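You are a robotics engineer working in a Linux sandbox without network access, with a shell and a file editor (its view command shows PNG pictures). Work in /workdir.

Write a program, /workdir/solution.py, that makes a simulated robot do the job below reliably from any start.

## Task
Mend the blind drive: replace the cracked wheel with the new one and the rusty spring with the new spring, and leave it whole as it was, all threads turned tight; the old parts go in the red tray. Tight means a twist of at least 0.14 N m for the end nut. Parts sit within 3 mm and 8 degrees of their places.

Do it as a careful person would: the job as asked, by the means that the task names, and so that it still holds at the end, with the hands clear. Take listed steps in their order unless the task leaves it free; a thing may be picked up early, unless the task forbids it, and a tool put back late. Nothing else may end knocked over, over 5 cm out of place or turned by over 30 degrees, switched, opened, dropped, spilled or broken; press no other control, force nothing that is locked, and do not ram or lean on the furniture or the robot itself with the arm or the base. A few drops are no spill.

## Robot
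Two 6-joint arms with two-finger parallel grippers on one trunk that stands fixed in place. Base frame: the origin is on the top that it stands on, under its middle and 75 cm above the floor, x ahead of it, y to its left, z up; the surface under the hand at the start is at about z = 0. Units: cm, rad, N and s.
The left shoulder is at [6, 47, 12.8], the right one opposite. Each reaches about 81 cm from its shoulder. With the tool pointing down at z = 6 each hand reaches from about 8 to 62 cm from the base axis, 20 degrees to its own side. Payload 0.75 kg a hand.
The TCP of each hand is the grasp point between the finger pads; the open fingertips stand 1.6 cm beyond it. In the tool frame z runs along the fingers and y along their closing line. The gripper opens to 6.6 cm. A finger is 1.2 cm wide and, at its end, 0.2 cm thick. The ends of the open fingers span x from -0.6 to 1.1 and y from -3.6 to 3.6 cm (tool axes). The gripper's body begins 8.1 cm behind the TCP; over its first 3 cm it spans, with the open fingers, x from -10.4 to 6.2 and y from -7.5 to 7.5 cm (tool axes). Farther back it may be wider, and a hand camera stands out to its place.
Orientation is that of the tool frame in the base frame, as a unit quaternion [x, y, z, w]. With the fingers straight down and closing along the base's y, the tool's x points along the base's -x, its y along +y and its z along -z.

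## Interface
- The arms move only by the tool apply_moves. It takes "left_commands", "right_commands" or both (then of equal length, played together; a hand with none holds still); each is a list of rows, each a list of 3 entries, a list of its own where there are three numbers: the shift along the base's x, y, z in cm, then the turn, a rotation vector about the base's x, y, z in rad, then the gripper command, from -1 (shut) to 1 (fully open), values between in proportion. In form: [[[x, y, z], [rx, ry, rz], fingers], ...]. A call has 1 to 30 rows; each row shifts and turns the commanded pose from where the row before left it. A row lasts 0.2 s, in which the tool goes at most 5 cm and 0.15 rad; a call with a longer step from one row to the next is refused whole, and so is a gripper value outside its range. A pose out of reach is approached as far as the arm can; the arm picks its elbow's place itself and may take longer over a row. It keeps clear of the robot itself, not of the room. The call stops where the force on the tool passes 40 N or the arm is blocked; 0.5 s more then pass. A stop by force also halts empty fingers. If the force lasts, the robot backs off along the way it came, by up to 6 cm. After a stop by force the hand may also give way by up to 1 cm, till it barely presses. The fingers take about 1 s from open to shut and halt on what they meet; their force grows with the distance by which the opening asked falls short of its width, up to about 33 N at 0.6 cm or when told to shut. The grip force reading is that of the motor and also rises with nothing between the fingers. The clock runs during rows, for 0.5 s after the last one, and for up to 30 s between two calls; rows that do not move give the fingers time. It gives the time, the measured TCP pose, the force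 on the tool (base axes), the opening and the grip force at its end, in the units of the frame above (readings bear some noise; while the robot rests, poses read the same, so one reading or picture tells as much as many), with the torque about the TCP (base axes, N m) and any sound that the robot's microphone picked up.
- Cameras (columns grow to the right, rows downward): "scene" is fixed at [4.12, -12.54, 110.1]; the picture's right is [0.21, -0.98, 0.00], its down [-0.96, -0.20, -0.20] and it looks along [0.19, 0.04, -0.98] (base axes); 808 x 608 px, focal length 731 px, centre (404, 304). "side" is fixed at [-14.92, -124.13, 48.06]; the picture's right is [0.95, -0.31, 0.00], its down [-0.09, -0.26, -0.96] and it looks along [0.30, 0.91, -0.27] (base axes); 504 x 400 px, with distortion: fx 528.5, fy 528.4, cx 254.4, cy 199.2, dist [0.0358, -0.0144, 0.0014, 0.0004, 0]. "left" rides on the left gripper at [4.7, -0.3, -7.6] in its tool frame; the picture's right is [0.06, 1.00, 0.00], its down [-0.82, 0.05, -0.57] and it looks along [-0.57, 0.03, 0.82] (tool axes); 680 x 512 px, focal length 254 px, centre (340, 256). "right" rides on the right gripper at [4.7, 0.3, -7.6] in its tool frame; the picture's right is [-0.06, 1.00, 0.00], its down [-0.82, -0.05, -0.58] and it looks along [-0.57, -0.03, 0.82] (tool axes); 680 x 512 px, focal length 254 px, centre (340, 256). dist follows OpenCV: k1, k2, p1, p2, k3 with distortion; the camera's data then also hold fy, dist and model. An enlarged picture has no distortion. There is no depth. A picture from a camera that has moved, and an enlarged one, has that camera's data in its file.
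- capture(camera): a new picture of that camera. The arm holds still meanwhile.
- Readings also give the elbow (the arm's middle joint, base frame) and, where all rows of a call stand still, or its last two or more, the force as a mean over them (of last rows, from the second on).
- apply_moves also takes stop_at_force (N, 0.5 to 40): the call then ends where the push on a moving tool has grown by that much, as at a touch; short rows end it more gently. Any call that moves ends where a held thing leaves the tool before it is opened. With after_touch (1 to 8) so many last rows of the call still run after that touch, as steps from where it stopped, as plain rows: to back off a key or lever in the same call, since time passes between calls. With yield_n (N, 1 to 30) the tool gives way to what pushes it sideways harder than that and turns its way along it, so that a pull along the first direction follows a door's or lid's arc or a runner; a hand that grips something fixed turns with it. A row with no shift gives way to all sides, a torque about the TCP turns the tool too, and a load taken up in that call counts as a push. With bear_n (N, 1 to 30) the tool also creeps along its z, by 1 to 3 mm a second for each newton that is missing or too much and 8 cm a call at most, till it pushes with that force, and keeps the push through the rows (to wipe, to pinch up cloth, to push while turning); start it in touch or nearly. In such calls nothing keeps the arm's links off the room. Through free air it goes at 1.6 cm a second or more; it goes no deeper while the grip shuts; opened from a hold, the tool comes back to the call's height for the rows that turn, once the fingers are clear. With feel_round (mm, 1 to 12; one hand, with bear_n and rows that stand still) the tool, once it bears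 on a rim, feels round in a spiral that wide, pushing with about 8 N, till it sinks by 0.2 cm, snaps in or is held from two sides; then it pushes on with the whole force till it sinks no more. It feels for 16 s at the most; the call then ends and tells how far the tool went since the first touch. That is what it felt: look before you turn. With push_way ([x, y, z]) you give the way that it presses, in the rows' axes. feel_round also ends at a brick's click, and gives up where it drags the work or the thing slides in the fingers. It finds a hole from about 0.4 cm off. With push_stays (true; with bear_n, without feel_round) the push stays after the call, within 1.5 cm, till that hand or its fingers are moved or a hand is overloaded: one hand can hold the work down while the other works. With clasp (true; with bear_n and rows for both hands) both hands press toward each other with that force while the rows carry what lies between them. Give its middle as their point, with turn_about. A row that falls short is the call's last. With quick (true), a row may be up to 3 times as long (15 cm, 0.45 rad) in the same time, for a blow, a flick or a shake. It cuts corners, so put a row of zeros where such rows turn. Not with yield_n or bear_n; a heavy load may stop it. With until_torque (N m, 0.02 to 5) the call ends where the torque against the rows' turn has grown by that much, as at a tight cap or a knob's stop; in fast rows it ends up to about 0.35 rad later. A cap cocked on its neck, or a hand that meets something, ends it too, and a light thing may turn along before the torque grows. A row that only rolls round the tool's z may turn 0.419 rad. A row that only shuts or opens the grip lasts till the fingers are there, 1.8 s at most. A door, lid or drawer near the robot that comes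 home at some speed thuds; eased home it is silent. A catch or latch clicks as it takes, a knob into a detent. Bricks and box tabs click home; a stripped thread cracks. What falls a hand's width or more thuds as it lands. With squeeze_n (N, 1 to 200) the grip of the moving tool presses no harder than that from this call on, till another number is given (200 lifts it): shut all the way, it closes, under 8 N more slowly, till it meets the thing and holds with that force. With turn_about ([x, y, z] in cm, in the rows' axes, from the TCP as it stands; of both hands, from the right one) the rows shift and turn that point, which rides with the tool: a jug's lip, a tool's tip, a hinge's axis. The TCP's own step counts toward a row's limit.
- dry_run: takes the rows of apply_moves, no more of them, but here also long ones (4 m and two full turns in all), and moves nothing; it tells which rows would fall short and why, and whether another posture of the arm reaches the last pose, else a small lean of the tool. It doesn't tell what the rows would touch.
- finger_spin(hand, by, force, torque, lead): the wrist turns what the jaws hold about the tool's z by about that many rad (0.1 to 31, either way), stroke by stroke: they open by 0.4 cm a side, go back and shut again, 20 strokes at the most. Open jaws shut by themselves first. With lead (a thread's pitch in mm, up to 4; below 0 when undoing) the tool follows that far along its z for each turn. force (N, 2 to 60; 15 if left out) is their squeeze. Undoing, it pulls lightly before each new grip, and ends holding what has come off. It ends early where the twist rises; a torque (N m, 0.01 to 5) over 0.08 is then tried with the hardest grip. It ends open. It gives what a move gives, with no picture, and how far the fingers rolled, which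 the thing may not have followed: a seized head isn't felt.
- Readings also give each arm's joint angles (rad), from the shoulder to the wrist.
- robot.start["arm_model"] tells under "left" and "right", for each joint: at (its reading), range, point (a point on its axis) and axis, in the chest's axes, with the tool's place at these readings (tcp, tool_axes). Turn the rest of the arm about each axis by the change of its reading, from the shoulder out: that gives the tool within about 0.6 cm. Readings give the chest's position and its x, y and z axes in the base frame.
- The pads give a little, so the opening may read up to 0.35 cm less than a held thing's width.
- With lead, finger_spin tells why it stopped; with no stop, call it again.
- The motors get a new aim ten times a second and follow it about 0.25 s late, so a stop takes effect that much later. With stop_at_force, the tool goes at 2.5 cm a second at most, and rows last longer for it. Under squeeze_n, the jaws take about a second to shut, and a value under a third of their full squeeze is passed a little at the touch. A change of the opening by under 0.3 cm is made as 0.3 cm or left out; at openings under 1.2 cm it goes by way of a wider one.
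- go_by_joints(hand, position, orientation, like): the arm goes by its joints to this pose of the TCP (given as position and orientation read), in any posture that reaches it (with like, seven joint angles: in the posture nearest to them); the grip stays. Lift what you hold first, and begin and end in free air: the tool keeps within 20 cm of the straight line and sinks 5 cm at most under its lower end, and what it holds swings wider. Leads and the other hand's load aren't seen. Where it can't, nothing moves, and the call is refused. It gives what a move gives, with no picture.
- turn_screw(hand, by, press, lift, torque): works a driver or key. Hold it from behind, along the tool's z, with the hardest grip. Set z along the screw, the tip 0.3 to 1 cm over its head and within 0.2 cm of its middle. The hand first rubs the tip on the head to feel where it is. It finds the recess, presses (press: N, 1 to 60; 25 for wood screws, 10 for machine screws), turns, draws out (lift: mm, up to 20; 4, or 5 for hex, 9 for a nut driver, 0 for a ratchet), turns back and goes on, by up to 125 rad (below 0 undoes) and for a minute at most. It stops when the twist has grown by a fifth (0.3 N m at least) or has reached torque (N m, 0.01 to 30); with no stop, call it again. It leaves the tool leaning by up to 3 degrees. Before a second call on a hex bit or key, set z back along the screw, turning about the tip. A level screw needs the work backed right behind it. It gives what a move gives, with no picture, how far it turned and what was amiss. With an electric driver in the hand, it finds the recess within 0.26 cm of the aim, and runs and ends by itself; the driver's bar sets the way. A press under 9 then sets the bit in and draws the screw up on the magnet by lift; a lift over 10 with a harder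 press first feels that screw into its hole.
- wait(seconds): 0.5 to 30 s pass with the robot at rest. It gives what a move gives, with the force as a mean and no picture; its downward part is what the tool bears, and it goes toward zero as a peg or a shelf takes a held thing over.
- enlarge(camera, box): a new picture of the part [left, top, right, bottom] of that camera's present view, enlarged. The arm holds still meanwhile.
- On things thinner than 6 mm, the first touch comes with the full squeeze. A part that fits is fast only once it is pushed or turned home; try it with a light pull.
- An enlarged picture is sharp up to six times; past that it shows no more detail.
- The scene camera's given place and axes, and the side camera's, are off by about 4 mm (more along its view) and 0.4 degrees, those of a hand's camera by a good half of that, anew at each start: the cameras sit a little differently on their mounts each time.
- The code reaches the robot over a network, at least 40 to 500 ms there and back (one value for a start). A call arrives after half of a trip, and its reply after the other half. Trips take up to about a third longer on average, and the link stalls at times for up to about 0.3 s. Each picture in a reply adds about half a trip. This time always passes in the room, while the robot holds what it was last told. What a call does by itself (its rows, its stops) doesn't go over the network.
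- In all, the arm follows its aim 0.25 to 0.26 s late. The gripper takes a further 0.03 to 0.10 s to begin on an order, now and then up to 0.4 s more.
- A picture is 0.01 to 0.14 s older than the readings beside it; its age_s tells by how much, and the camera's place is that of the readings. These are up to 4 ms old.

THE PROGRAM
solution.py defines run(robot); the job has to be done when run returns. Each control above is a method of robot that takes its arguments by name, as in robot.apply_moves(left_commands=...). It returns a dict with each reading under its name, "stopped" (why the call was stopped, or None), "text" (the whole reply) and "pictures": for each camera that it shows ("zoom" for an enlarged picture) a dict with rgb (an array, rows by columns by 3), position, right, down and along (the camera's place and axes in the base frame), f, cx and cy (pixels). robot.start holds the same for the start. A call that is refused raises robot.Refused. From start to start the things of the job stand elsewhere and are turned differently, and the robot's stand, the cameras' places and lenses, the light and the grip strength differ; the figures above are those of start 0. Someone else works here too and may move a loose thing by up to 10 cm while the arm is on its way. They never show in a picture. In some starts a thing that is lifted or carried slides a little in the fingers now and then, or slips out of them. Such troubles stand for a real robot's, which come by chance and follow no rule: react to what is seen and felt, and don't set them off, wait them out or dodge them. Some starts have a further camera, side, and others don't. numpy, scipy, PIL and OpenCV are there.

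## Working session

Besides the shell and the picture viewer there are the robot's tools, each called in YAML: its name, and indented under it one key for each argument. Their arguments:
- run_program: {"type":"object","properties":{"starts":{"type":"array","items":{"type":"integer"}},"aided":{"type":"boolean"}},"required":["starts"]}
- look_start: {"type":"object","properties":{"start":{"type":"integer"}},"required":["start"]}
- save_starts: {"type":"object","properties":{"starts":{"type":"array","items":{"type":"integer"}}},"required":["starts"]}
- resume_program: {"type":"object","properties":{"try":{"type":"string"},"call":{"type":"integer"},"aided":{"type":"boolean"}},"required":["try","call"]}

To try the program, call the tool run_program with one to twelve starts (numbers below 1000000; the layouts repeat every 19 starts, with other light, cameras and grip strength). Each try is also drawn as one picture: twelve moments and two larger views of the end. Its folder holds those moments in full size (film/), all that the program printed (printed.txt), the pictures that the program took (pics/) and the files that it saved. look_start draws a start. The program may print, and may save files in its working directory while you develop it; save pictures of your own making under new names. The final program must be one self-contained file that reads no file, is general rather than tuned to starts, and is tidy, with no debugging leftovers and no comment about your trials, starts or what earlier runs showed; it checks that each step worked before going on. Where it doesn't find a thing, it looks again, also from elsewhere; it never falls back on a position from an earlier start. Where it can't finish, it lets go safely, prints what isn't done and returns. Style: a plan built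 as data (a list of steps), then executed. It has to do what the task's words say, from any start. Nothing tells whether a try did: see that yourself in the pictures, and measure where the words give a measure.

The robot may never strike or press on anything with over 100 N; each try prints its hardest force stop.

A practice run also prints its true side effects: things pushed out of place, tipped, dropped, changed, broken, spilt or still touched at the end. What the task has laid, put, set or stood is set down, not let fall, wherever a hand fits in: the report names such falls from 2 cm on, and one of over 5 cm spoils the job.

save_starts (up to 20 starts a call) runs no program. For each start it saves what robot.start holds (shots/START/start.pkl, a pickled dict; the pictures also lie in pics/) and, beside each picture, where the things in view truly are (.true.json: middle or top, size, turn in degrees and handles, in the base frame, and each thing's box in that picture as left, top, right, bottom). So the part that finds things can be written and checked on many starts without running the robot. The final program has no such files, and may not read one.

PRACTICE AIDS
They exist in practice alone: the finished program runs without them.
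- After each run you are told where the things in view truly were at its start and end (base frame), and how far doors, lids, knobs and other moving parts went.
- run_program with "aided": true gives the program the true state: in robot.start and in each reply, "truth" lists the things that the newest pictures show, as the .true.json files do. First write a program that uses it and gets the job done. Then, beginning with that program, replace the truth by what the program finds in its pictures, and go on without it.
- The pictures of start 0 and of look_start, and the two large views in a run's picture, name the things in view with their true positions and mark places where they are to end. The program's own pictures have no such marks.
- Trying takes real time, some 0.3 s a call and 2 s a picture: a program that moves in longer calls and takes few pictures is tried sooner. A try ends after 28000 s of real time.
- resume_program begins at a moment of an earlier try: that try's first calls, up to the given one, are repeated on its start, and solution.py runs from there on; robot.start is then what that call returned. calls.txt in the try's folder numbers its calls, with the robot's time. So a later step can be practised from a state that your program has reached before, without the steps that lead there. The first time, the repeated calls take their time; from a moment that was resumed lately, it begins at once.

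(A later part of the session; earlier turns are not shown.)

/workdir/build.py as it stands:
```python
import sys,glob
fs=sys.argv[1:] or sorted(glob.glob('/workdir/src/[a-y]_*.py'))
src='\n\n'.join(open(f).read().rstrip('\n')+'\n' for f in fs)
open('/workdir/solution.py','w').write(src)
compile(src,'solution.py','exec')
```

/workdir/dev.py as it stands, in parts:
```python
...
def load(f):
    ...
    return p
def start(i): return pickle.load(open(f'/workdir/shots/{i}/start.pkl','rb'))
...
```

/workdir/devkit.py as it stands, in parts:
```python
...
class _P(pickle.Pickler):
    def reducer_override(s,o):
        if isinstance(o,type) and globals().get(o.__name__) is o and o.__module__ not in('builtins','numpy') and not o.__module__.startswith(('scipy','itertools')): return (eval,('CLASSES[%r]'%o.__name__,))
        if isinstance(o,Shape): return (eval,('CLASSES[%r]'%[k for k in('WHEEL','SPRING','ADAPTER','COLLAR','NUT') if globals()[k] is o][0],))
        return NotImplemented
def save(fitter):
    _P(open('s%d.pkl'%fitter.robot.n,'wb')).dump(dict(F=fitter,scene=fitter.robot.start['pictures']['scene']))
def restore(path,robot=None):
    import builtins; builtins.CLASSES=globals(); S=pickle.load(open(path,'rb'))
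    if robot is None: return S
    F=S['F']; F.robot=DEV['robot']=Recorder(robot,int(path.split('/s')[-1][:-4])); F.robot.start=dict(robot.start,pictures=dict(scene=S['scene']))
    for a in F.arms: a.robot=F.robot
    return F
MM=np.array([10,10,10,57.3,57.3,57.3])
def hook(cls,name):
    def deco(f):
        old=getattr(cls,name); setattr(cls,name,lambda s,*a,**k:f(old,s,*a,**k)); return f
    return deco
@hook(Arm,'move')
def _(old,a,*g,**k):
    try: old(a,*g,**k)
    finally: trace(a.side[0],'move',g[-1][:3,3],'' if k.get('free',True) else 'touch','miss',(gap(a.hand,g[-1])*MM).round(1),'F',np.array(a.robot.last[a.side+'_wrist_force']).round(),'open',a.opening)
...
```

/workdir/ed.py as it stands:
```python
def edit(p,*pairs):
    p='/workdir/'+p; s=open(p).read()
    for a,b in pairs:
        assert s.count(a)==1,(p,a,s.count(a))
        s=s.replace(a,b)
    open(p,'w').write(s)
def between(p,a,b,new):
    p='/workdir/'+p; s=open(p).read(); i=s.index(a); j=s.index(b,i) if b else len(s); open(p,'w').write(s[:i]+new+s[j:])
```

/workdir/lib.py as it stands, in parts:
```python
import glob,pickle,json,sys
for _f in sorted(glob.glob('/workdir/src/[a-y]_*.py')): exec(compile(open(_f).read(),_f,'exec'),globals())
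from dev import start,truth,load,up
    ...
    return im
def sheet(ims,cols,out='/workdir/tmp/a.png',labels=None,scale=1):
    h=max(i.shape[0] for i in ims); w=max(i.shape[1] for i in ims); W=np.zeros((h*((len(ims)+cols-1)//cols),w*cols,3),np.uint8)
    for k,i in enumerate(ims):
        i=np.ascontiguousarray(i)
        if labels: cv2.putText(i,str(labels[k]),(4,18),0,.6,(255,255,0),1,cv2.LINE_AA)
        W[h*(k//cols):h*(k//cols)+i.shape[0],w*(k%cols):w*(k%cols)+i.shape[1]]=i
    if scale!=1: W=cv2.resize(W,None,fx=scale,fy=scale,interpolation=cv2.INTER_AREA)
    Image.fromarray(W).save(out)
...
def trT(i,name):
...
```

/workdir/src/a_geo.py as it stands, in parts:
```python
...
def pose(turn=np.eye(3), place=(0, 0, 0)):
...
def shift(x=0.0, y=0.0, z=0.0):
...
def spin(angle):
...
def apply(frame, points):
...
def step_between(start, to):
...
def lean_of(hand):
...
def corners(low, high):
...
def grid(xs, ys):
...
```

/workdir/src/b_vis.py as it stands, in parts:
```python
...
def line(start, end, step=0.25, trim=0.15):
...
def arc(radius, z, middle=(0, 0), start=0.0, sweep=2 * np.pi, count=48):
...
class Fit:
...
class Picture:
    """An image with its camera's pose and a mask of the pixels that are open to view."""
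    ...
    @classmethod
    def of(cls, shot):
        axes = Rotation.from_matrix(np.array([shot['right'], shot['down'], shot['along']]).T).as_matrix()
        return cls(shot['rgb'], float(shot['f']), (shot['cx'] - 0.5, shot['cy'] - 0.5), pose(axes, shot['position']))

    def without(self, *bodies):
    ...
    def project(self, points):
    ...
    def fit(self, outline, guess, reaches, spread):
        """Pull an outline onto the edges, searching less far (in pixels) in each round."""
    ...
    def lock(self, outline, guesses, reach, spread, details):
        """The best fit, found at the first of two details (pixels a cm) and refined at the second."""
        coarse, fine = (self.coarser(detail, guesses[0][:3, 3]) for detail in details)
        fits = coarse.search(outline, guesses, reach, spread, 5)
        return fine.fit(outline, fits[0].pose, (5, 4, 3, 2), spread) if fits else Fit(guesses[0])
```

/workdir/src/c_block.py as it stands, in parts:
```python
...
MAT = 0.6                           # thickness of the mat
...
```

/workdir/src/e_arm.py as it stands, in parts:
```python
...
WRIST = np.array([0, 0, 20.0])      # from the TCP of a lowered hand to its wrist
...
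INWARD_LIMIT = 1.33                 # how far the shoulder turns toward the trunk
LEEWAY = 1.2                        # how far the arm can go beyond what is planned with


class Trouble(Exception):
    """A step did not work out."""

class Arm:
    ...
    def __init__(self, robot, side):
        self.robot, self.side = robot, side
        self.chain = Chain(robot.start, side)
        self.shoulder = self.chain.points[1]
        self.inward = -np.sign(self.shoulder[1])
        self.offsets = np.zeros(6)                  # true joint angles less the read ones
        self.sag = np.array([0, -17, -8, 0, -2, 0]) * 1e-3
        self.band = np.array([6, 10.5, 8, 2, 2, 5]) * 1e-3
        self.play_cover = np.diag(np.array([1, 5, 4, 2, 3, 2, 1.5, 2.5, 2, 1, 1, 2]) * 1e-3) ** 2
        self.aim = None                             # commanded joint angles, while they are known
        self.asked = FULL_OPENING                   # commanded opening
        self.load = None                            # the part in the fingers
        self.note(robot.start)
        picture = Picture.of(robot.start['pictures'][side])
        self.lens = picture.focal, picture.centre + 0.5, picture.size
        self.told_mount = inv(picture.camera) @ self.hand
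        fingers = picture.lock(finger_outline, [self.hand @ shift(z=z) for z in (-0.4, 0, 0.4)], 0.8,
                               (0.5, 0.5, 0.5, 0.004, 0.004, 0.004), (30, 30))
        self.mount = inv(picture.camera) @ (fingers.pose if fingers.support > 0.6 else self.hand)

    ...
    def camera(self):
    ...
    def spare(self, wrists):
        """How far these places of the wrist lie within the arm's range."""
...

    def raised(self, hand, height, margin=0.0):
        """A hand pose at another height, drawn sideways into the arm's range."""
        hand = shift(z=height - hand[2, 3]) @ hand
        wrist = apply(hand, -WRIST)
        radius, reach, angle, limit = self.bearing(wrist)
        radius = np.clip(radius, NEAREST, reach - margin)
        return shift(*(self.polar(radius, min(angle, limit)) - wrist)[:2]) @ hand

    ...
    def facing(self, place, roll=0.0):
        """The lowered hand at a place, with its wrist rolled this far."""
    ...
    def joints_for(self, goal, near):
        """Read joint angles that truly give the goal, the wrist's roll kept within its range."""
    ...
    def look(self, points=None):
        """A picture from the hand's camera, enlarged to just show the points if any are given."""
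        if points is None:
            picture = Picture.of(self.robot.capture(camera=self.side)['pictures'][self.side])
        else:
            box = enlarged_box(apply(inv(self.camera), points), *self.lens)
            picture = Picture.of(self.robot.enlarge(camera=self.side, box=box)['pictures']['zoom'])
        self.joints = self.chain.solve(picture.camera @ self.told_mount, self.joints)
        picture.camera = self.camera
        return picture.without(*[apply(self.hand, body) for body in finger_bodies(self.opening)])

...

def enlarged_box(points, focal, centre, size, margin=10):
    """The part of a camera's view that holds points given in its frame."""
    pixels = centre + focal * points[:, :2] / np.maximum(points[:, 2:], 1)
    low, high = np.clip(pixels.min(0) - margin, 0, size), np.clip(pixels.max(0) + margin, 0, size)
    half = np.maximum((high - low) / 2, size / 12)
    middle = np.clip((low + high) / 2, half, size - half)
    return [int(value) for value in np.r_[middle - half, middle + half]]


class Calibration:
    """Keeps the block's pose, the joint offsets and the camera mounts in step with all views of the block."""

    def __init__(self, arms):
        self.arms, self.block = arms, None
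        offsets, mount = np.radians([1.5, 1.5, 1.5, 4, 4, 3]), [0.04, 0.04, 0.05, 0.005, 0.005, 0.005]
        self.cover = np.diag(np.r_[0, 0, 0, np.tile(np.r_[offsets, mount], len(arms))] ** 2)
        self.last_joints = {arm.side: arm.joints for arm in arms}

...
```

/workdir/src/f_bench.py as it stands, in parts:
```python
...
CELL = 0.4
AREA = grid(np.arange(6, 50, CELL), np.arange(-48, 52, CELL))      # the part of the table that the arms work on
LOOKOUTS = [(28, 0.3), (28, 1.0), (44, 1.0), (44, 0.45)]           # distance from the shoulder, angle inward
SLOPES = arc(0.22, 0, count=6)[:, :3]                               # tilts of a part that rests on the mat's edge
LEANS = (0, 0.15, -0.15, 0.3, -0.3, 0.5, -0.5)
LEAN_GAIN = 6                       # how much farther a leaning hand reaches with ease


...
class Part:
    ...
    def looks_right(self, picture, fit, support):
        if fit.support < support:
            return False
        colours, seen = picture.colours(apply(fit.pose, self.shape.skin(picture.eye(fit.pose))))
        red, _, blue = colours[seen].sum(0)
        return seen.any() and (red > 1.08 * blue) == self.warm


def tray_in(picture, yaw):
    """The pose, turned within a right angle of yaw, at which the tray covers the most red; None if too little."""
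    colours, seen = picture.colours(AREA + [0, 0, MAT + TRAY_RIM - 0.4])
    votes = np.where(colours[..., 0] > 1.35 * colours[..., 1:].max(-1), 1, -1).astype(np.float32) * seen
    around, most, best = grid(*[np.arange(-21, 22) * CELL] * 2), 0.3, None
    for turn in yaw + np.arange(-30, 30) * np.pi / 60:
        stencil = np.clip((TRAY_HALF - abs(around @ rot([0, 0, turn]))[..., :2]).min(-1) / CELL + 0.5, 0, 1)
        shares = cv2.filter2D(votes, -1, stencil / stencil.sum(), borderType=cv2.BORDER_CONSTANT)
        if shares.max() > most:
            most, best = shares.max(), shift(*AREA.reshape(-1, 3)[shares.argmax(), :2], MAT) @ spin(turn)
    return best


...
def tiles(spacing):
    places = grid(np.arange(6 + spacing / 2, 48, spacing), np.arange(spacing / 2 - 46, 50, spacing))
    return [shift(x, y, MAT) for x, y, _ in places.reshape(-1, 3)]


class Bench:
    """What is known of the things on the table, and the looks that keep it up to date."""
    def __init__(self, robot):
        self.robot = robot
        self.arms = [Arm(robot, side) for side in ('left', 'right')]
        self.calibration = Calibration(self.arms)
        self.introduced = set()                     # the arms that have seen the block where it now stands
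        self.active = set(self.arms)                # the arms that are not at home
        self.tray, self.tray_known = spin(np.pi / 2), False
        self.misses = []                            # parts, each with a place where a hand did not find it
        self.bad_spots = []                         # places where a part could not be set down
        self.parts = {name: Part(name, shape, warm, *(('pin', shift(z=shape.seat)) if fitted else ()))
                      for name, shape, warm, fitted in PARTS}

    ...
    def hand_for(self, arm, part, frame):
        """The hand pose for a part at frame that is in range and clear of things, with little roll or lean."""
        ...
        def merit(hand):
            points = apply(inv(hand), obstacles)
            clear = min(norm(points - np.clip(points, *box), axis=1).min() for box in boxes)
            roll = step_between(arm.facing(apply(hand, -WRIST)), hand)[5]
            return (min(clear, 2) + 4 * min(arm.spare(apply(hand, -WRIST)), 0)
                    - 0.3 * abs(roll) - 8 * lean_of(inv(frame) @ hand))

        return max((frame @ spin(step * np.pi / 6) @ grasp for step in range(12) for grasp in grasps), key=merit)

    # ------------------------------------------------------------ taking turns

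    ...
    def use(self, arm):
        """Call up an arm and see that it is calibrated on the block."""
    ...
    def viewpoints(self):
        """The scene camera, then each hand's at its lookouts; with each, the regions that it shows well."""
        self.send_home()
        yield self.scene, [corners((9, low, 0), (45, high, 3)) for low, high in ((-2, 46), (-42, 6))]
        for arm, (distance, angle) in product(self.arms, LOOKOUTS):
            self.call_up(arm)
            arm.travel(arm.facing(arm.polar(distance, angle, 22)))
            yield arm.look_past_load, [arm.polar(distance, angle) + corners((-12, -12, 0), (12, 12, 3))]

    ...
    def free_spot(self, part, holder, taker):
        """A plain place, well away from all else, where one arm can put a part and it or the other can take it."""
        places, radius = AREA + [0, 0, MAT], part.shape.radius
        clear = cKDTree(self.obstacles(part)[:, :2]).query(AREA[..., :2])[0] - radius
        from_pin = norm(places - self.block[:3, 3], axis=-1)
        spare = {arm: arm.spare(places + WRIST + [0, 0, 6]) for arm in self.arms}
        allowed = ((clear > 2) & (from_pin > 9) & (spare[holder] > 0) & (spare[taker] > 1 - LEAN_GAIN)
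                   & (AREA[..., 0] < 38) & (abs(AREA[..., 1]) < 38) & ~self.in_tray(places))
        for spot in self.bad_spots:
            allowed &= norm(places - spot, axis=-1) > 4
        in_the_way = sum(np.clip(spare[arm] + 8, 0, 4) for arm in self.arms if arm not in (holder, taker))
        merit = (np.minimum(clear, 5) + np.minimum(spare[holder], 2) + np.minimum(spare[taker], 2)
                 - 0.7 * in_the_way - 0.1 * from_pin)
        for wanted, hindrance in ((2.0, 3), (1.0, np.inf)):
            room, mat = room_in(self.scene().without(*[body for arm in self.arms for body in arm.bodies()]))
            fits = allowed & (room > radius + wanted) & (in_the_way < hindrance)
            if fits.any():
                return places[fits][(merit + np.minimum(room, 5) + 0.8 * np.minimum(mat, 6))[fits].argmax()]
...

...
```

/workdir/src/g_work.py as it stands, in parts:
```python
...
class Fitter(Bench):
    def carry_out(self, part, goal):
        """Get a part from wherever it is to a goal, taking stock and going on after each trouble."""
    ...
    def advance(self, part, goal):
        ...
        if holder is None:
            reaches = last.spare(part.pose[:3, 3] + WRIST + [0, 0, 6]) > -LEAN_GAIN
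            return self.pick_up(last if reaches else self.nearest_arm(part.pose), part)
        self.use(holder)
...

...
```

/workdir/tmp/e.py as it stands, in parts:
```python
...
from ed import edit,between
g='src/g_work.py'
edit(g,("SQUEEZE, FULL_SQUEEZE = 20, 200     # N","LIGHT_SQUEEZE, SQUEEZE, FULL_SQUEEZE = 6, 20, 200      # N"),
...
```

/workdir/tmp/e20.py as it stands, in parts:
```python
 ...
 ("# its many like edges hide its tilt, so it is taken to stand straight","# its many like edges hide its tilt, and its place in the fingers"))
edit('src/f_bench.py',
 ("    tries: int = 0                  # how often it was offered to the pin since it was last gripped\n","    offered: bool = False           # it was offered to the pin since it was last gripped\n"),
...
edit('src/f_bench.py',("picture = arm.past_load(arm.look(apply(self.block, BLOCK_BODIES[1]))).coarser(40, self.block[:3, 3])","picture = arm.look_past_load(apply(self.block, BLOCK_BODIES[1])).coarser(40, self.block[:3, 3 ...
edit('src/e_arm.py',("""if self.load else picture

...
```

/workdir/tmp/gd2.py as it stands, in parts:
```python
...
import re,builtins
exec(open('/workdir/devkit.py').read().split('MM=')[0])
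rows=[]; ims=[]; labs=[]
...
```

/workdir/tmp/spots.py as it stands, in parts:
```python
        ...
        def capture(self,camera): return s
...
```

```bash
cd /workdir && cat > tmp/pr.py <<'E'
import sys; sys.path.insert(0,'/workdir')
from lib import *
import collections,re
D=pickle.load(open('runs/023_start5004/probe.pkl','rb'))
print(collections.Counter(re.sub(r'[-\d.]+','#',d[3])[:60]+'|'+re.sub(r'[-\d.]+','#',d[3])[-50:] for d in D).most_common(12))
import matplotlib; matplotlib.use('Agg'); import matplotlib.pyplot as plt
ok=np.array([d[3].startswith('every') for d in D]); other=np.array(['another posture' in d[3] for d in D])
Q=np.array([d[1] for d in D]); T=np.array([d[0] for d in D]); W=T[:,:3,3]-20*T[:,:3,2]
fig,ax=plt.subplots(2,2,figsize=(14,12)); c=np.where(ok,'g',np.where(other,'b','r'))
ax[0,0].scatter(W[:,0],W[:,1],c=c,s=8); ax[0,0].set_title('wrist'); ax[0,0].axis('equal')
r=norm(W[:,:2]-[6,47],axis=1); ax[0,1].scatter(Q[:,0],r,c=c,s=8); ax[0,1].set_title('yaw vs wrist radius')
m=Q[:,0]<1.3; rt=norm(T[:,:2,3]-[6,47],axis=1); ax[1,0].scatter(rt[m],r[m],c=c[m],s=8); ax[1,0].set_title('tcp radius vs wrist radius, yaw<1.3')
ax[1,1].scatter(Q[:,0],Q[:,1],c=c,s=8); ax[1,1].set_title('yaw vs pitch')
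plt.tight_layout(); plt.savefig('tmp/a.png',dpi=90)
E
python3 tmp/pr.py
```

```text
[('every row is in reach|every row is in reach', 864), ('left hand would fall short: row # (row #: the arm would meet| tool turned by [#, #, #] rad about the base axes)', 265), ('left hand would fall short: row #, # (row #: the arm would m| tool turned by [#, #, #] rad about the base axes)', 178), ('left hand would fall short: row # (row #: the arm would meet| no clear posture reaches the last pose from here)', 89), ('left hand would fall short: row #, # (row #: the arm would m| no clear posture reaches the last pose from here)', 50), ('left hand would fall short: row #, #, # (row #: the arm woul| tool turned by [#, #, #] rad about the base axes)', 33), ('left hand would fall short: row #, #, # (row #: the arm woul| no clear posture reaches the last pose from here)', 16), ('left hand would fall short: row #, #, #, #, # (row #: the ar| no clear posture reaches the last pose from here)', 2), ('left hand would fall short: row #, #, #, # (row #: the arm w| no clear posture reaches the last pose from here)', 1), ('left hand would fall short: row # (row #: the arm would meet| another posture of the arm reaches the last pose)', 1), ('left hand would fall short: row # (row #: joint # at its end| tool turned by [#, #, #] rad about the base axes)', 1)]Traceback (most recent call last):
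  File "/workdir/tmp/pr.py", line 6, in <module>
    import matplotlib; matplotlib.use('Agg'); import matplotlib.pyplot as plt
    ^^^^^^^^^^^^^^^^^
ModuleNotFoundError: No module named 'matplotlib'
```

View /workdir/tmp/a.png

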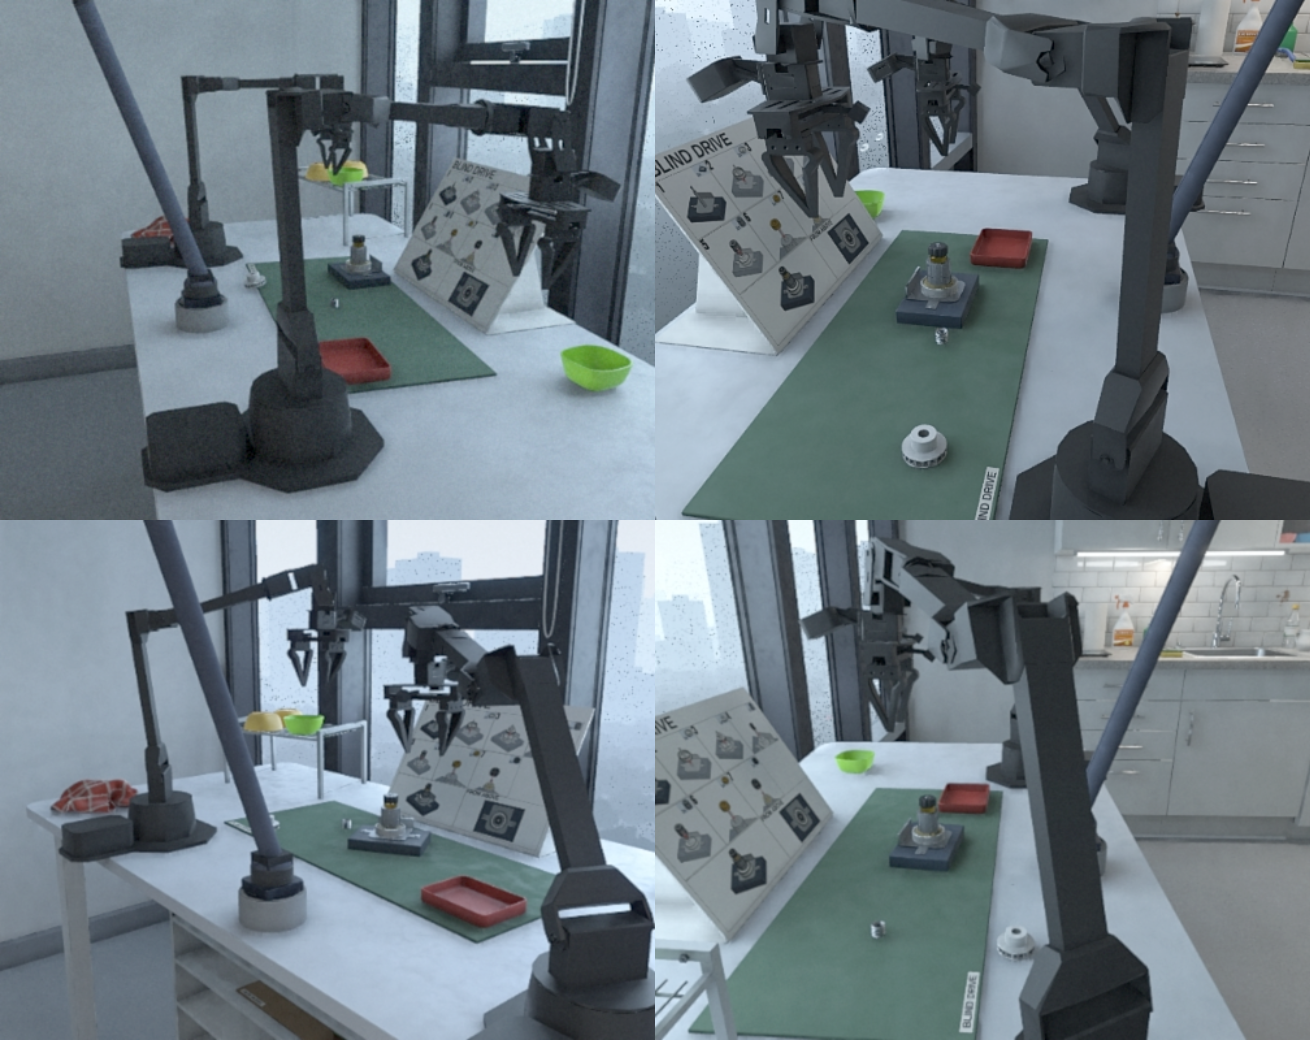

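```bash
cd /workdir && cat >> lib.py <<'E'
def scatter(x,y,c,title='',size=(640,520)):
    im=np.full((size[1],size[0],3),255,np.uint8); x,y=np.asarray(x,float),np.asarray(y,float)
    def ax(v,n):
        lo,hi=v.min(),v.max(); st=10**np.floor(np.log10((hi-lo)/4)); st*=[1,2,5,10][np.searchsorted([1.2,2.5,6],(hi-lo)/8/st)]
        return (lambda u:(u-lo)/(hi-lo)*(n-70)+45),np.arange(np.ceil(lo/st),hi/st+1e-9)*st
    fx,tx=ax(x,size[0]); fy,ty=ax(y,size[1])
    for t in tx: cv2.line(im,(int(fx(t)),0),(int(fx(t)),size[1]-30),(225,)*3); cv2.putText(im,'%.3g'%t,(int(fx(t))-10,size[1]-12),0,.4,(0,0,0),1,cv2.LINE_AA)
    for t in ty: cv2.line(im,(35,size[1]-int(fy(t))),(size[0],size[1]-int(fy(t))),(225,)*3); cv2.putText(im,'%.3g'%t,(2,size[1]-int(fy(t))+4),0,.4,(0,0,0),1,cv2.LINE_AA)
    for u,v,k in zip(fx(x),fy(y),c): cv2.circle(im,(int(u),size[1]-int(v)),2,dict(g=(0,160,0),r=(230,0,0),b=(0,0,255),k=(0,0,0),y=(220,170,0))[k],-1,cv2.LINE_AA)
    cv2.putText(im,title,(50,14),0,.5,(0,0,0),1,cv2.LINE_AA); return im
E
cat > tmp/pr.py <<'E'
import sys; sys.path.insert(0,'/workdir')
from lib import *
D=pickle.load(open('runs/023_start5004/probe.pkl','rb'))
ok=np.array([d[3].startswith('every') for d in D]); other=np.array(['another posture' in d[3] for d in D])
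Q=np.array([d[1] for d in D]); T=np.array([d[0] for d in D]); W=T[:,:3,3]-20*T[:,:3,2]
c=np.where(ok,'g',np.where(other,'b','r'))
r=norm(W[:,:2]-[6,47],axis=1);m=Q[:,0]<1.3; rt=norm(T[:,:2,3]-[6,47],axis=1)
if __name__=='__main__': sheet([scatter(W[:,0],W[:,1],c,'wrist'),scatter(Q[:,0],r,c,'yaw vs wrist radius'),scatter(rt[m],r[m],c[m],'tcp radius vs wrist radius yaw<1.3'),scatter(T[m,0,3],T[m,1,3],c[m],'tcp, yaw<1.3')],2)
E
python3 tmp/pr.py
```

```text
(no output)
```

View /workdir/tmp/a.png

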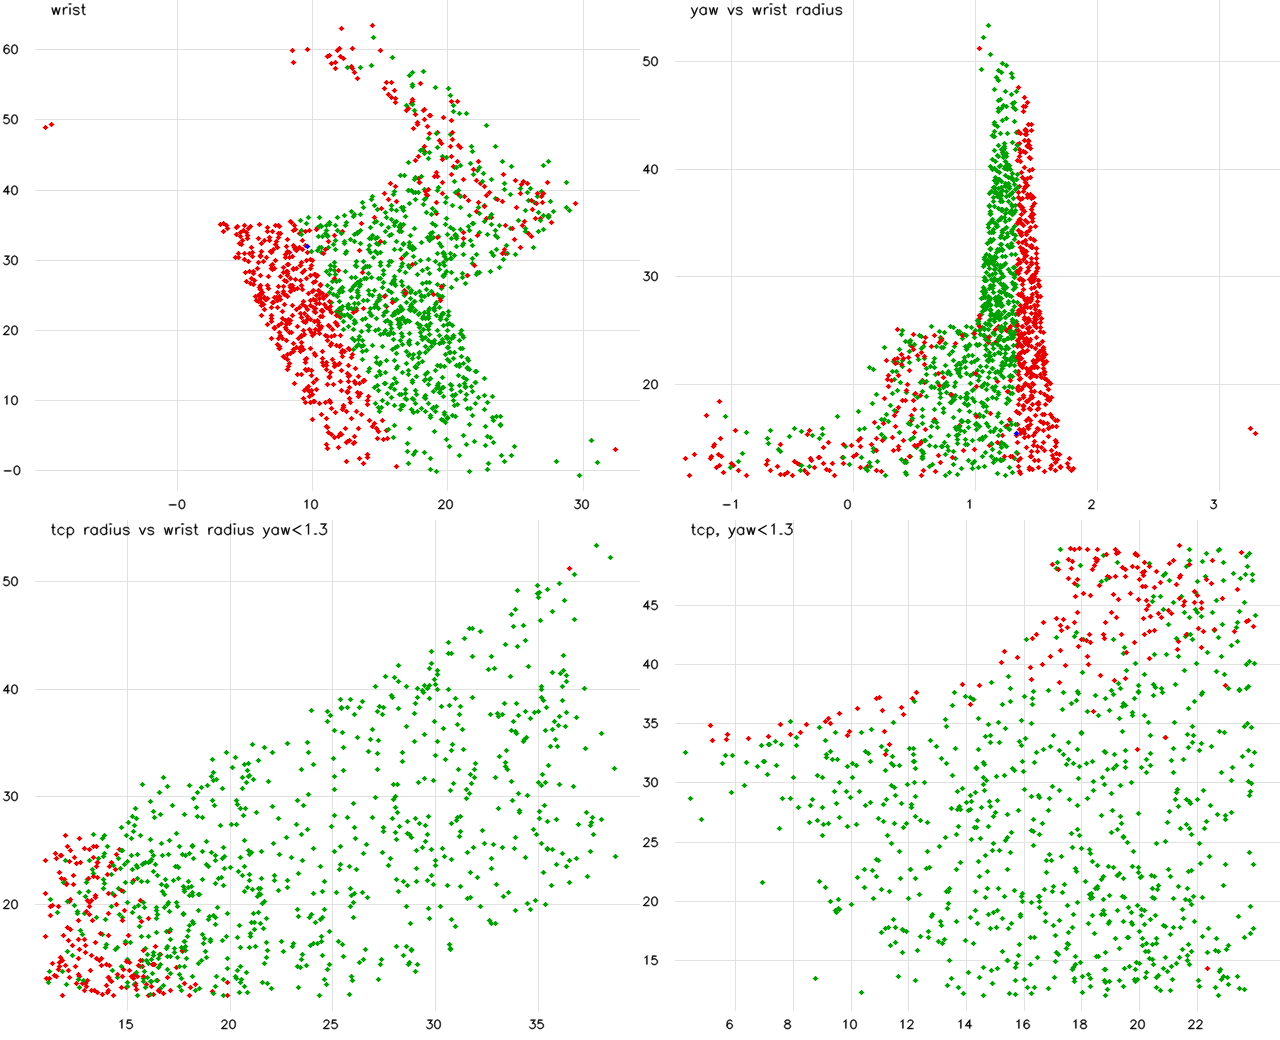

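```bash
cd /workdir && cat > tmp/pr2.py <<'E'
from pr import *
m=(Q[:,0]<1.32)&(rt<25)&(Q[:,0]>-.6)
T,Q,c,ok=T[m],Q[m],c[m],ok[m]; print(len(T),(~ok).sum())
def cyl(P,r,h):
    d=np.stack([norm(P[...,:2]-[6,47],axis=-1)-r,P[...,2]-h],-1); return norm(np.maximum(d,0),axis=-1)+np.minimum(d.max(-1),0)
from scipy.optimize import minimize
# hand as spheres/capsules, fitted
def model(x):
    R,H,fy,fz,fr,bx1,bx2,by,bz,br,cx,cz,cr=x
    f=np.array([(0,s*fy,fz) for s in(-1,1)]); b=np.array([(bx,s*by,bz) for s in np.linspace(-1,1,5) for bx in np.linspace(bx1,bx2,4)]); cam=np.array([(cx,0,cz)])
    ds=[cyl(np.einsum('nij,kj->nki',T[:,:3,:3],p)+T[:,None,:3,3],R,H).min(1)-r for p,r in((f,fr),(b,br),(cam,cr))]
    return np.array(ds)
def loss(x): 
    d=model(x).min(0)*np.where(ok,1,-1); return np.logaddexp(0,-d*3).sum()+.02*((x-x0)**2).sum()
best=None
for k in range(6):
    x0=np.array([10,8,3,0,2,-2,2,5,-9,3,7,-10,3.]); r=minimize(loss,x0+np.random.default_rng(k).normal(size=13)*1.5*(k>0),method='Powell')
    print(round(r.fun,1),r.x.round(1),((model(r.x).min(0)>0)!=ok).sum())
    if best is None or r.fun<best.fun: best=r
M=model(best.x); print(np.bincount(M.argmin(0)[~ok]))
az=np.arctan2(47-T[:,1,3],T[:,0,3]-6)
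sheet([scatter(M.min(0),az,c,'model dist vs azimuth'),scatter(M.min(0),T[:,2,3]+np.random.rand(len(T))*.8,c,'vs z'),scatter(M[0],M[1],c,'fingers vs body'),scatter(M[0],M[2],c,'fingers vs cam')],2)
E
cd tmp && cd .. && PYTHONPATH=tmp python3 tmp/pr2.py
```

```text
Traceback (most recent call last):
  File "/workdir/tmp/pr2.py", line 1, in <module>
    from pr import *
  File "/workdir/tmp/pr.py", line 2, in <module>
    from lib import *
  File "/workdir/lib.py", line 2, in <module>
    for _f in sorted(glob.glob('/workdir/src/[a-y]_*.py')): exec(compile(open(_f).read(),_f,'exec'),globals())
                                                            ~~~~^^^^^^^^^^^^^^^^^^^^^^^^^^^^^^^^^^^^^^^^^^^^^^
  File "/workdir/src/a_geo.py", line 9, in <module>
    import cv2
ModuleNotFoundError: No module named 'cv2'
```

View /workdir/tmp/a.png

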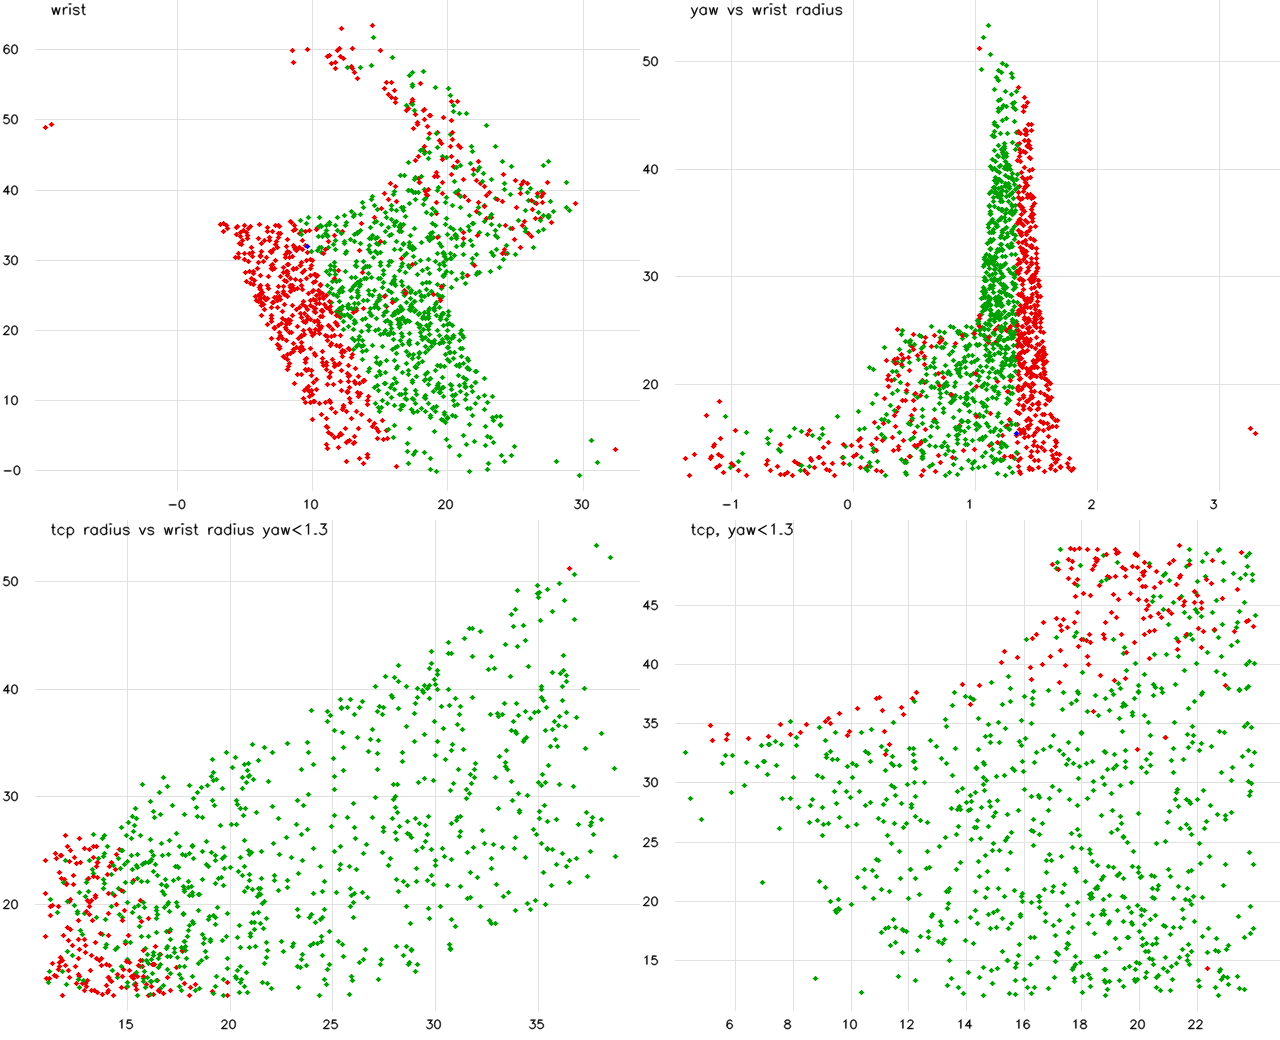

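```bash
cd /workdir && python3 tmp/pr2.py
```

```text
583 147
35.8 [  9.9   8.2   3.1  -0.3   2.8  -2.    2.7   5.6  -4.7   1.8   3.2 -10.8   4.5] 14
35.7 [ 9.5  8.   3.2 -0.2  3.1 -2.   2.4  5.5 -4.8  2.4  5.  -9.7  2.8] 14
35.8 [ 10.    8.7   3.2  -0.3   2.7  -2.    2.7   5.6  -4.8   1.6   4.4 -10.1   2.7] 13
35.8 [  9.2   7.8   3.1  -0.1   3.4  -2.    2.    5.4  -4.8   3.1   4.2 -10.3   4.1] 14
36.4 [11.   8.4  3.1 -0.2  1.6 -2.   0.5  5.  -5.1  2.7  3.1 -9.9  3.3] 16
38.3 [ 9.9  7.7  3.1 -0.   2.8 -2.  -0.3  4.5 -5.6  5.   6.3 -9.5  1.7] 17
[65 78  4]
```

```bash
cd /workdir && cat > tmp/pr3.py <<'E'
from pr import *
m=(Q[:,0]<1.32)&(rt<25)&(Q[:,0]>-.6)
T,Q,c,ok=T[m],Q[m],c[m],ok[m]; low=T[:,2,3]<5
for name,P in dict(a=np.array([(0,3.3,0),(-1.3,4.8,-4.8),(2,4.8,-4.8),(4.5,0,-10)]),b=np.array([(0,3.3,0),(0,5.2,-4.8),(4.5,0,-10)]),c=np.array([(0,3.3,0),(0,5.5,-5),(0,5.5,-10)]),d=corners((-1,3.3,0),(1,3.3,0)),e=np.array([(0,3.3,0),(0,5.5,-5),(0,7.5,-8),(6,0,-8),(-10,0,-8)])).items():
    P=np.vstack([P,P*[1,-1,1]])
    d=norm((np.einsum('nij,kj->nki',T[:,:3,:3],P)+T[:,None,:3,3])[...,:2]-[6,47],axis=-1).min(1)
    print(name,'largest blocked',np.sort(d[~ok])[-8:].round(1),'low ok below 12.5:',(d[ok&low]<12.5).sum(),np.sort(d[ok&low])[:8].round(1))
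E
python3 tmp/pr3.py
```

```text
a largest blocked [12.4 12.4 12.4 12.5 12.5 12.6 12.7 12.7] low ok below 12.5: 33 [10.1 10.1 10.1 10.3 10.5 10.5 10.6 10.8]
b largest blocked [12.8 13.  13.  13.  13.  13.4 13.6 14.1] low ok below 12.5: 32 [10.1 10.1 10.1 10.3 10.5 10.5 10.6 10.8]
c largest blocked [13.6 13.6 13.9 14.1 14.2 14.5 15.1 16.3] low ok below 12.5: 4 [12.1 12.1 12.2 12.3 12.5 12.5 12.7 12.9]
d largest blocked [14.5 15.1 15.4 15.5 15.5 17.3 18.5 18.8] low ok below 12.5: 10 [11.4 11.6 11.6 11.7 11.7 11.9 12.2 12.2]
e largest blocked [12.4 12.5 12.6 12.6 12.7 12.7 13.3 13.4] low ok below 12.5: 55 [8.8 8.9 8.9 8.9 9.1 9.1 9.2 9.3]
```

```bash
cd /workdir && python3 - <<'E'
from ed import *
edit('src/b_vis.py',('''    def of(cls, shot):
        axes = Rotation.from_matrix(np.array([shot['right'], shot['down'], shot['along']]).T).as_matrix()
        return cls(shot['rgb'], float(shot['f']), (shot['cx'] - 0.5, shot['cy'] - 0.5), pose(axes, shot['position']))
''','''    def of(cls, shot, white=1.0):
        axes = Rotation.from_matrix(np.array([shot['right'], shot['down'], shot['along']]).T).as_matrix()
        rgb = np.minimum(np.round(shot['rgb'] / white), 255).astype(np.uint8)
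        return cls(rgb, float(shot['f']), (shot['cx'] - 0.5, shot['cy'] - 0.5), pose(axes, shot['position']))
'''),
('''        return fine.fit(outline, fits[0].pose, (5, 4, 3, 2), spread) if fits else Fit(guesses[0])
''','''        return fine.fit(outline, fits[0].pose, (5, 4, 3, 2), spread) if fits else Fit(guesses[0])


class Lens:
    """One of the robot's cameras. Its colour cast is taken from the bright things in its first picture."""

    def __init__(self, robot, name):
        self.robot, self.name = robot, name
        shot = robot.start['pictures'][name]
        pixels = shot['rgb'][shot['rgb'].max(-1) < 250] + 1.0
        bright = pixels[pixels.min(1) >= np.percentile(pixels.min(1), 70)]
        self.white = np.median(bright / bright.mean(1, keepdims=True), 0)
        self.first = Picture.of(shot, self.white)

    def take(self, camera, points=None):
        """A picture; if points are given, enlarged to just show them from the camera's present pose."""
        if points is None:
            return Picture.of(self.robot.capture(camera=self.name)['pictures'][self.name], self.white)
        pixels, size = self.first.project(apply(self.first.camera @ inv(camera), points)), self.first.size
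        low, high = np.clip(pixels.min(0) - 10, 0, size), np.clip(pixels.max(0) + 10, 0, size)
        half = np.maximum((high - low) / 2, size / 12)
        middle = np.clip((low + high) / 2, half, size - half)
        box = [int(value) for value in np.r_[middle - half, middle + half]]
        return Picture.of(self.robot.enlarge(camera=self.name, box=box)['pictures']['zoom'], self.white)
'''))
between('src/e_arm.py','def enlarged_box(','class Calibration','')
edit('src/e_arm.py',('''        picture = Picture.of(robot.start['pictures'][side])
        self.lens = picture.focal, picture.centre + 0.5, picture.size
''','''        self.lens = Lens(robot, side)
        picture = self.lens.first
'''),
('''        if points is None:
            picture = Picture.of(self.robot.capture(camera=self.side)['pictures'][self.side])
        else:
            box = enlarged_box(apply(inv(self.camera), points), *self.lens)
            picture = Picture.of(self.robot.enlarge(camera=self.side, box=box)['pictures']['zoom'])
''','''        picture = self.lens.take(self.camera, points)
'''),
('''LEEWAY = 1.2                        # how far the arm can go beyond what is planned with
''','''LEEWAY = 1.2                        # how far the arm can go beyond what is planned with
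BASE_RADIUS = 13.3                  # of the space round an arm's base that these corners of its hand stay out of
HAND_CORNERS = np.vstack([corners((0, -3.3, 0), (0, 3.3, 0)), corners((-1.3, -4.8, -4.8), (2, 4.8, -4.8)),
                          (4.5, 0, -10)])
'''),
('''    def raised(self''','''    def spare_for(self, hand):
        """How far a hand pose lies within the arm's range and clear of its base."""
        from_base = norm((apply(hand, HAND_CORNERS) - self.shoulder)[:, :2], axis=1).min()
        return min(self.spare(apply(hand, -WRIST)), from_base - BASE_RADIUS)

    def raised(self'''))
edit('src/f_bench.py',
('''AREA = grid(np.arange(6, 50, CELL), np.arange(-48, 52, CELL))      # the part of the table that the arms work on
LOOKOUTS = [(28, 0.3), (28, 1.0), (44, 1.0), (44, 0.45)]           # distance from the shoulder, angle inward
SLOPES = arc(0.22, 0, count=6)[:, :3]                               # tilts of a part that rests on the mat's edge
LEANS = (0, 0.15, -0.15, 0.3, -0.3, 0.5, -0.5)
LEAN_GAIN = 6                       # how much farther a leaning hand reaches with ease
''','''AREA = grid(np.arange(-2, 50, CELL), np.arange(-54, 54, CELL))      # the part of the table that the arms work on
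REGIONS = [corners((*low, 0), (*high, 3))                           # its parts, the likeliest first
           for low, high in (((9, -2), (45, 46)), ((9, -42), (45, 6)), ((-2, 0), (14, 40)), ((-2, -40), (14, 0)))]
LOOKOUTS = [(28, 0.3), (22, 1.2), (34, 1.0), (46, 1.0), (44, 0.45)]  # distance from the shoulder, angle inward
SLOPES = arc(0.22, 0, count=6)[:, :3]                               # tilts of a part that rests on the mat's edge
LEANS = np.arange(-5, 6) * 0.15
EASY_GAIN, FULL_GAIN = 6, 12        # how much farther a leaning hand reaches with ease, and at most
'''),
("(red > 1.08 * blue) == self.warm","(red > 1.32 * blue) == self.warm"),
("colours[..., 0] > 1.35 * colours","colours[..., 0] > 1.5 * colours"),
("""    places = grid(np.arange(6 + spacing / 2, 48, spacing), np.arange(spacing / 2 - 46, 50, spacing))
""","""    low, high = AREA[0, 0, :2] + spacing / 2, AREA[-1, -1, :2]
    places = grid(*[np.arange(start, end, spacing) for start, end in zip(low, high)])
"""),
("""        self.robot = robot
        self.arms""","""        self.robot, self.lens = robot, Lens(robot, 'scene')
        self.arms"""),
("""            clear = min(norm(points - np.clip(points, *box), axis=1).min() for box in boxes)
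            roll = step_between(arm.facing(apply(hand, -WRIST)), hand)[5]
            return (min(clear, 2) + 4 * min(arm.spare(apply(hand, -WRIST)), 0)
                    - 0.3 * abs(roll) - 8 * lean_of(inv(frame) @ hand))

        return max((frame @ spin(step * np.pi / 6) @ grasp for step in range(12) for grasp in grasps), key=merit)
""","""            clear = min(norm(points - np.clip(points, *box), axis=1).min() for box in boxes)
            over_mat = apply(hand, corners(*boxes[-1]))[:, 2].min() - MAT
            roll = step_between(arm.facing(apply(hand, -WRIST)), hand)[5]
            return (min(clear, over_mat, 2) + 4 * min(arm.spare_for(hand), 0)
                    - 0.3 * abs(roll) - 8 * lean_of(inv(frame) @ hand))

        return max((frame @ spin(step * np.pi / 12) @ grasp for step in range(24) for grasp in grasps), key=merit)
"""),
("""        if points is None:
            return Picture.of(self.robot.capture(camera='scene')['pictures']['scene'])
        whole = Picture.of(self.robot.start['pictures']['scene'])
        box = enlarged_box(apply(inv(whole.camera), points), whole.focal, whole.centre, whole.size)
        return Picture.of(self.robot.enlarge(camera='scene', box=box)['pictures']['zoom'])
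""","""        return self.lens.take(self.lens.first.camera, points)
"""),
("yield self.scene, [corners((9, low, 0), (45, high, 3)) for low, high in ((-2, 46), (-42, 6))]","yield self.scene, REGIONS"),
("> -LEAN_GAIN\n","> -FULL_GAIN\n"),
("(spare[taker] > 1 - LEAN_GAIN)","(spare[taker] > 1 - EASY_GAIN)"),
)
edit('src/g_work.py',("> -LEAN_GAIN","> -EASY_GAIN"))
edit('devkit.py',("""    for a in F.arms: a.robot=F.robot
""","""    for a in F.arms: a.robot=F.robot
    d=os.path.dirname(path)
    for o,n in [(F,'scene')]+[(a,a.side) for a in F.arms]:
        if not isinstance(getattr(o,'lens',None),Lens):
            import json,types; from PIL import Image
            shot=dict(robot.start['pictures'].get(n) or robot.capture(camera=n)['pictures'][n],rgb=np.array(Image.open(d+f'/pics/000_{n}.png').convert('RGB')))
            o.lens=Lens(types.SimpleNamespace(start=dict(pictures={n:shot})),n)
        o.lens.robot=F.robot
    if isinstance(F.lens.first,tuple): pass
"""),
("""        if isinstance(o,Shape)""","""        if isinstance(o,Picture): return (eval,("CLASSES['Picture'](CLASSES['np'].zeros((%d,%d,3),'uint8'),%r,%r,CLASSES['np'].array(%r))"%(*o.rgb.shape[:2],o.focal,o.centre.tolist(),o.camera.tolist()),))
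        if isinstance(o,Shape)"""),
("dict(F=fitter,scene=fitter.robot.start['pictures']['scene'])","dict(F=fitter)"),
("; F.robot.start=dict(robot.start,pictures=dict(scene=S['scene']))",""),
("    if isinstance(F.lens.first,tuple): pass\n",""))
E
grep -n "LEAN_GAIN\|enlarged_box" src/*.py; python3 build.py src/[a-y]_*.py devkit.py; cat > tmp/cov.py <<'E'
import sys; sys.path.insert(0,'/workdir')
from lib import *
import types,time
B=Bench(types.SimpleNamespace(start=start(7))); B.calibration.block=trT(7,'blind bracket block'); B.tray=trT(7,'red tray'); a=B.arms[0]; p=B.parts['new wheel']
t=time.time(); h=B.hand_for(a,p,shift(4.3,31.8,0)); print(time.time()-t,h.round(2),lean_of(h),a.spare_for(h),a.joints_for(h,a.joints))
for y in range(54,8,-2):
    s=''
    for x in range(-2,26,2):
        if np.hypot(x-6,y-47)<12.5: s+='  .  '; continue
        h=B.hand_for(a,p,shift(x,y,0)); sp=a.spare_for(h); s+=' %s%d%s '%('X' if sp<-1.2 else '!' if sp<-.4 else ' ',round(lean_of(h)/.15),' ' if a.spare(np.array([x,y,26.]))>-12 else '?')
    print('%3d'%y,s)
print('   ',''.join(' %3d '%x for x in range(-2,26,2)))
E
python3 tmp/cov.py
```

```text
0.0524137020111084 [[-0.58  0.71 -0.4   4.83]
 [ 0.58  0.71  0.4  31.27]
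 [ 0.56  0.   -0.83  3.11]
 [ 0.    0.    0.    1.  ]] 0.5999999999999996 -0.24475720925161046 [ 1.291 -0.007  2.466  0.295  1.236  0.329]
 54   .    .    .    .    .    .    .    .    .    .    2    1    1    0  
 52   .    .    .    .    .    .    .    .    .    .    2    2    1    0  
 50   .    .    .    .    .    .    .    .    .    .    .    2    1    0  
 48   .    .    .    .    .    .    .    .    .    .    .    2    1    1  
 46   .    .    .    .    .    .    .    .    .    .    .    2    1    1  
 44   .    .    .    .    .    .    .    .    .    .    .    2    1    0  
 42   .    .    .    .    .    .    .    .    .    .    2    2    1    0  
 40   .    .    .    .    .    .    .    .    .    .    2    1    1    0  
 38   .    .    .    .    .    .    .    .    .    2    2    1    0    0  
 36  X5?  X5    .    .    .    .    .    2    2    2    1    1    0    0  
 34  X5?  X5   X4   X4   !4    3    2    2    1    1    1    0    0    0  
 32  X5?  !5   !5    5    3    2    1    1    1    1    0    0    0    0  
 30   5?   5    4    4    3    2    1    1    0    0    0    0    0    0  
 28   5?   4?   4    3    2    2    1    0    0    0    0    0    0    0  
 26   5?   4?   4    3    2    2    1    1    0    0    0    0    0    0  
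 24   5?   5?   4    3    3    2    1    1    0    0    0    0    0    0  
 22  !5?   5?   4    3    3    2    1    1    0    0    0    0    0    0  
 20  !5?   5?   4    4    3    2    2    1    0    0    0    0    0    0  
 18  X5?   5?   4?   4    3    2    2    1    1    0    0    0    0    0  
 16  X5?   5?   5?   4    3    3    2    1    1    0    0    0    0    0  
 14  X5?   5?   5?   4    3    3    2    1    1    0    0    0    0    0  
 12  X5?  !5?   5?   4    4    3    2    2    1    0    0    0    0    0  
 10  X5?  X5?   5?   4?   4    3    2    2    1    1    0    0    0    0  
      -2    0    2    4    6    8   10   12   14   16   18   20   22   24 
```

```bash
cd /workdir && sed -i 's/EASY_GAIN, FULL_GAIN = 6, 12 /EASY_GAIN, FULL_GAIN = 6, 15 /' src/f_bench.py && cat > tmp/probe.py <<'E'
def run(robot):
    F=restore('/workdir/runs/021_start5004/s242.pkl',robot)
    F.carry_out(F.parts['new wheel'],'pin')
E
python3 build.py src/[a-y]_*.py devkit.py tmp/probe.py
```

```text
(no output)
```

resume_program:
  try: "021_start5004"
  call: 242

```text
start 5004: the program ran to its end; ended at 542 s after 69 calls; force stops 0; side effects: none; picture: runs/024_start5004/film.png
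truly, at the start (base frame, cm): blind bracket block middle [34.0, 9.8, 5.8], turned -101.0 degrees; chain guard middle [34.0, 9.8, 3.9], turned -101.0 degrees; new wheel middle [11.4, 27.9, 1.3], turned 134.0 degrees; new spring middle [33.8, 29.3, 1.5], turned -155.0 degrees; tube adapter middle [34.0, 9.8, 6.5], turned -101.0 degrees; brass collar middle [34.0, 9.8, 8.8], turned -101.0 degrees; end nut middle [34.0, 9.8, 10.0], turned -101.0 degrees; cracked wheel middle [34.0, 9.8, 4.7], turned -101.0 degrees; red tray top [24.7, -19.1, 1.0], turned -92.0 degrees; green work board middle [32.8, 8.6, 0.3], turned -92.0 degrees; red tray middle [24.7, -19.1, 1.7], turned -92.0 degrees; blind drive leaflet middle [62.7, 12.0, 13.3], turned -90.0 degrees; square bowl middle [47.0, 61.3, 17.1], turned -60.0 degrees; square bowl middle [60.0, -33.3, 2.2], turned -117.0 degrees
truly, at the end (base frame, cm): blind bracket block middle [34.1, 9.7, 5.8], turned -100.0 degrees; chain guard middle [34.0, 9.7, 3.9], turned -100.0 degrees; new wheel middle [34.1, 9.7, 4.7], turned -49.0 degrees; new spring middle [33.7, 29.3, 1.5], turned -155.0 degrees; tube adapter middle [37.4, 23.1, 2.4], turned -88.0 degrees; brass collar middle [13.3, 23.8, 0.5], turned -115.0 degrees; end nut middle [23.2, 16.5, 1.3], turned -94.0 degrees; cracked wheel middle [24.7, -21.2, 2.3], turned -112.0 degrees; rusty spring middle [25.0, -15.5, 1.9], turned -120.0 degrees; red tray top [24.7, -19.1, 1.0], turned -92.0 degrees; green work board middle [32.8, 8.6, 0.3], turned -92.0 degrees; blind drive leaflet middle [62.7, 12.0, 13.3], turned -90.0 degrees; red tray middle [24.7, -19.1, 1.7], turned -92.0 degrees; square bowl middle [60.0, -33.3, 2.2], turned -117.0 degrees
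```

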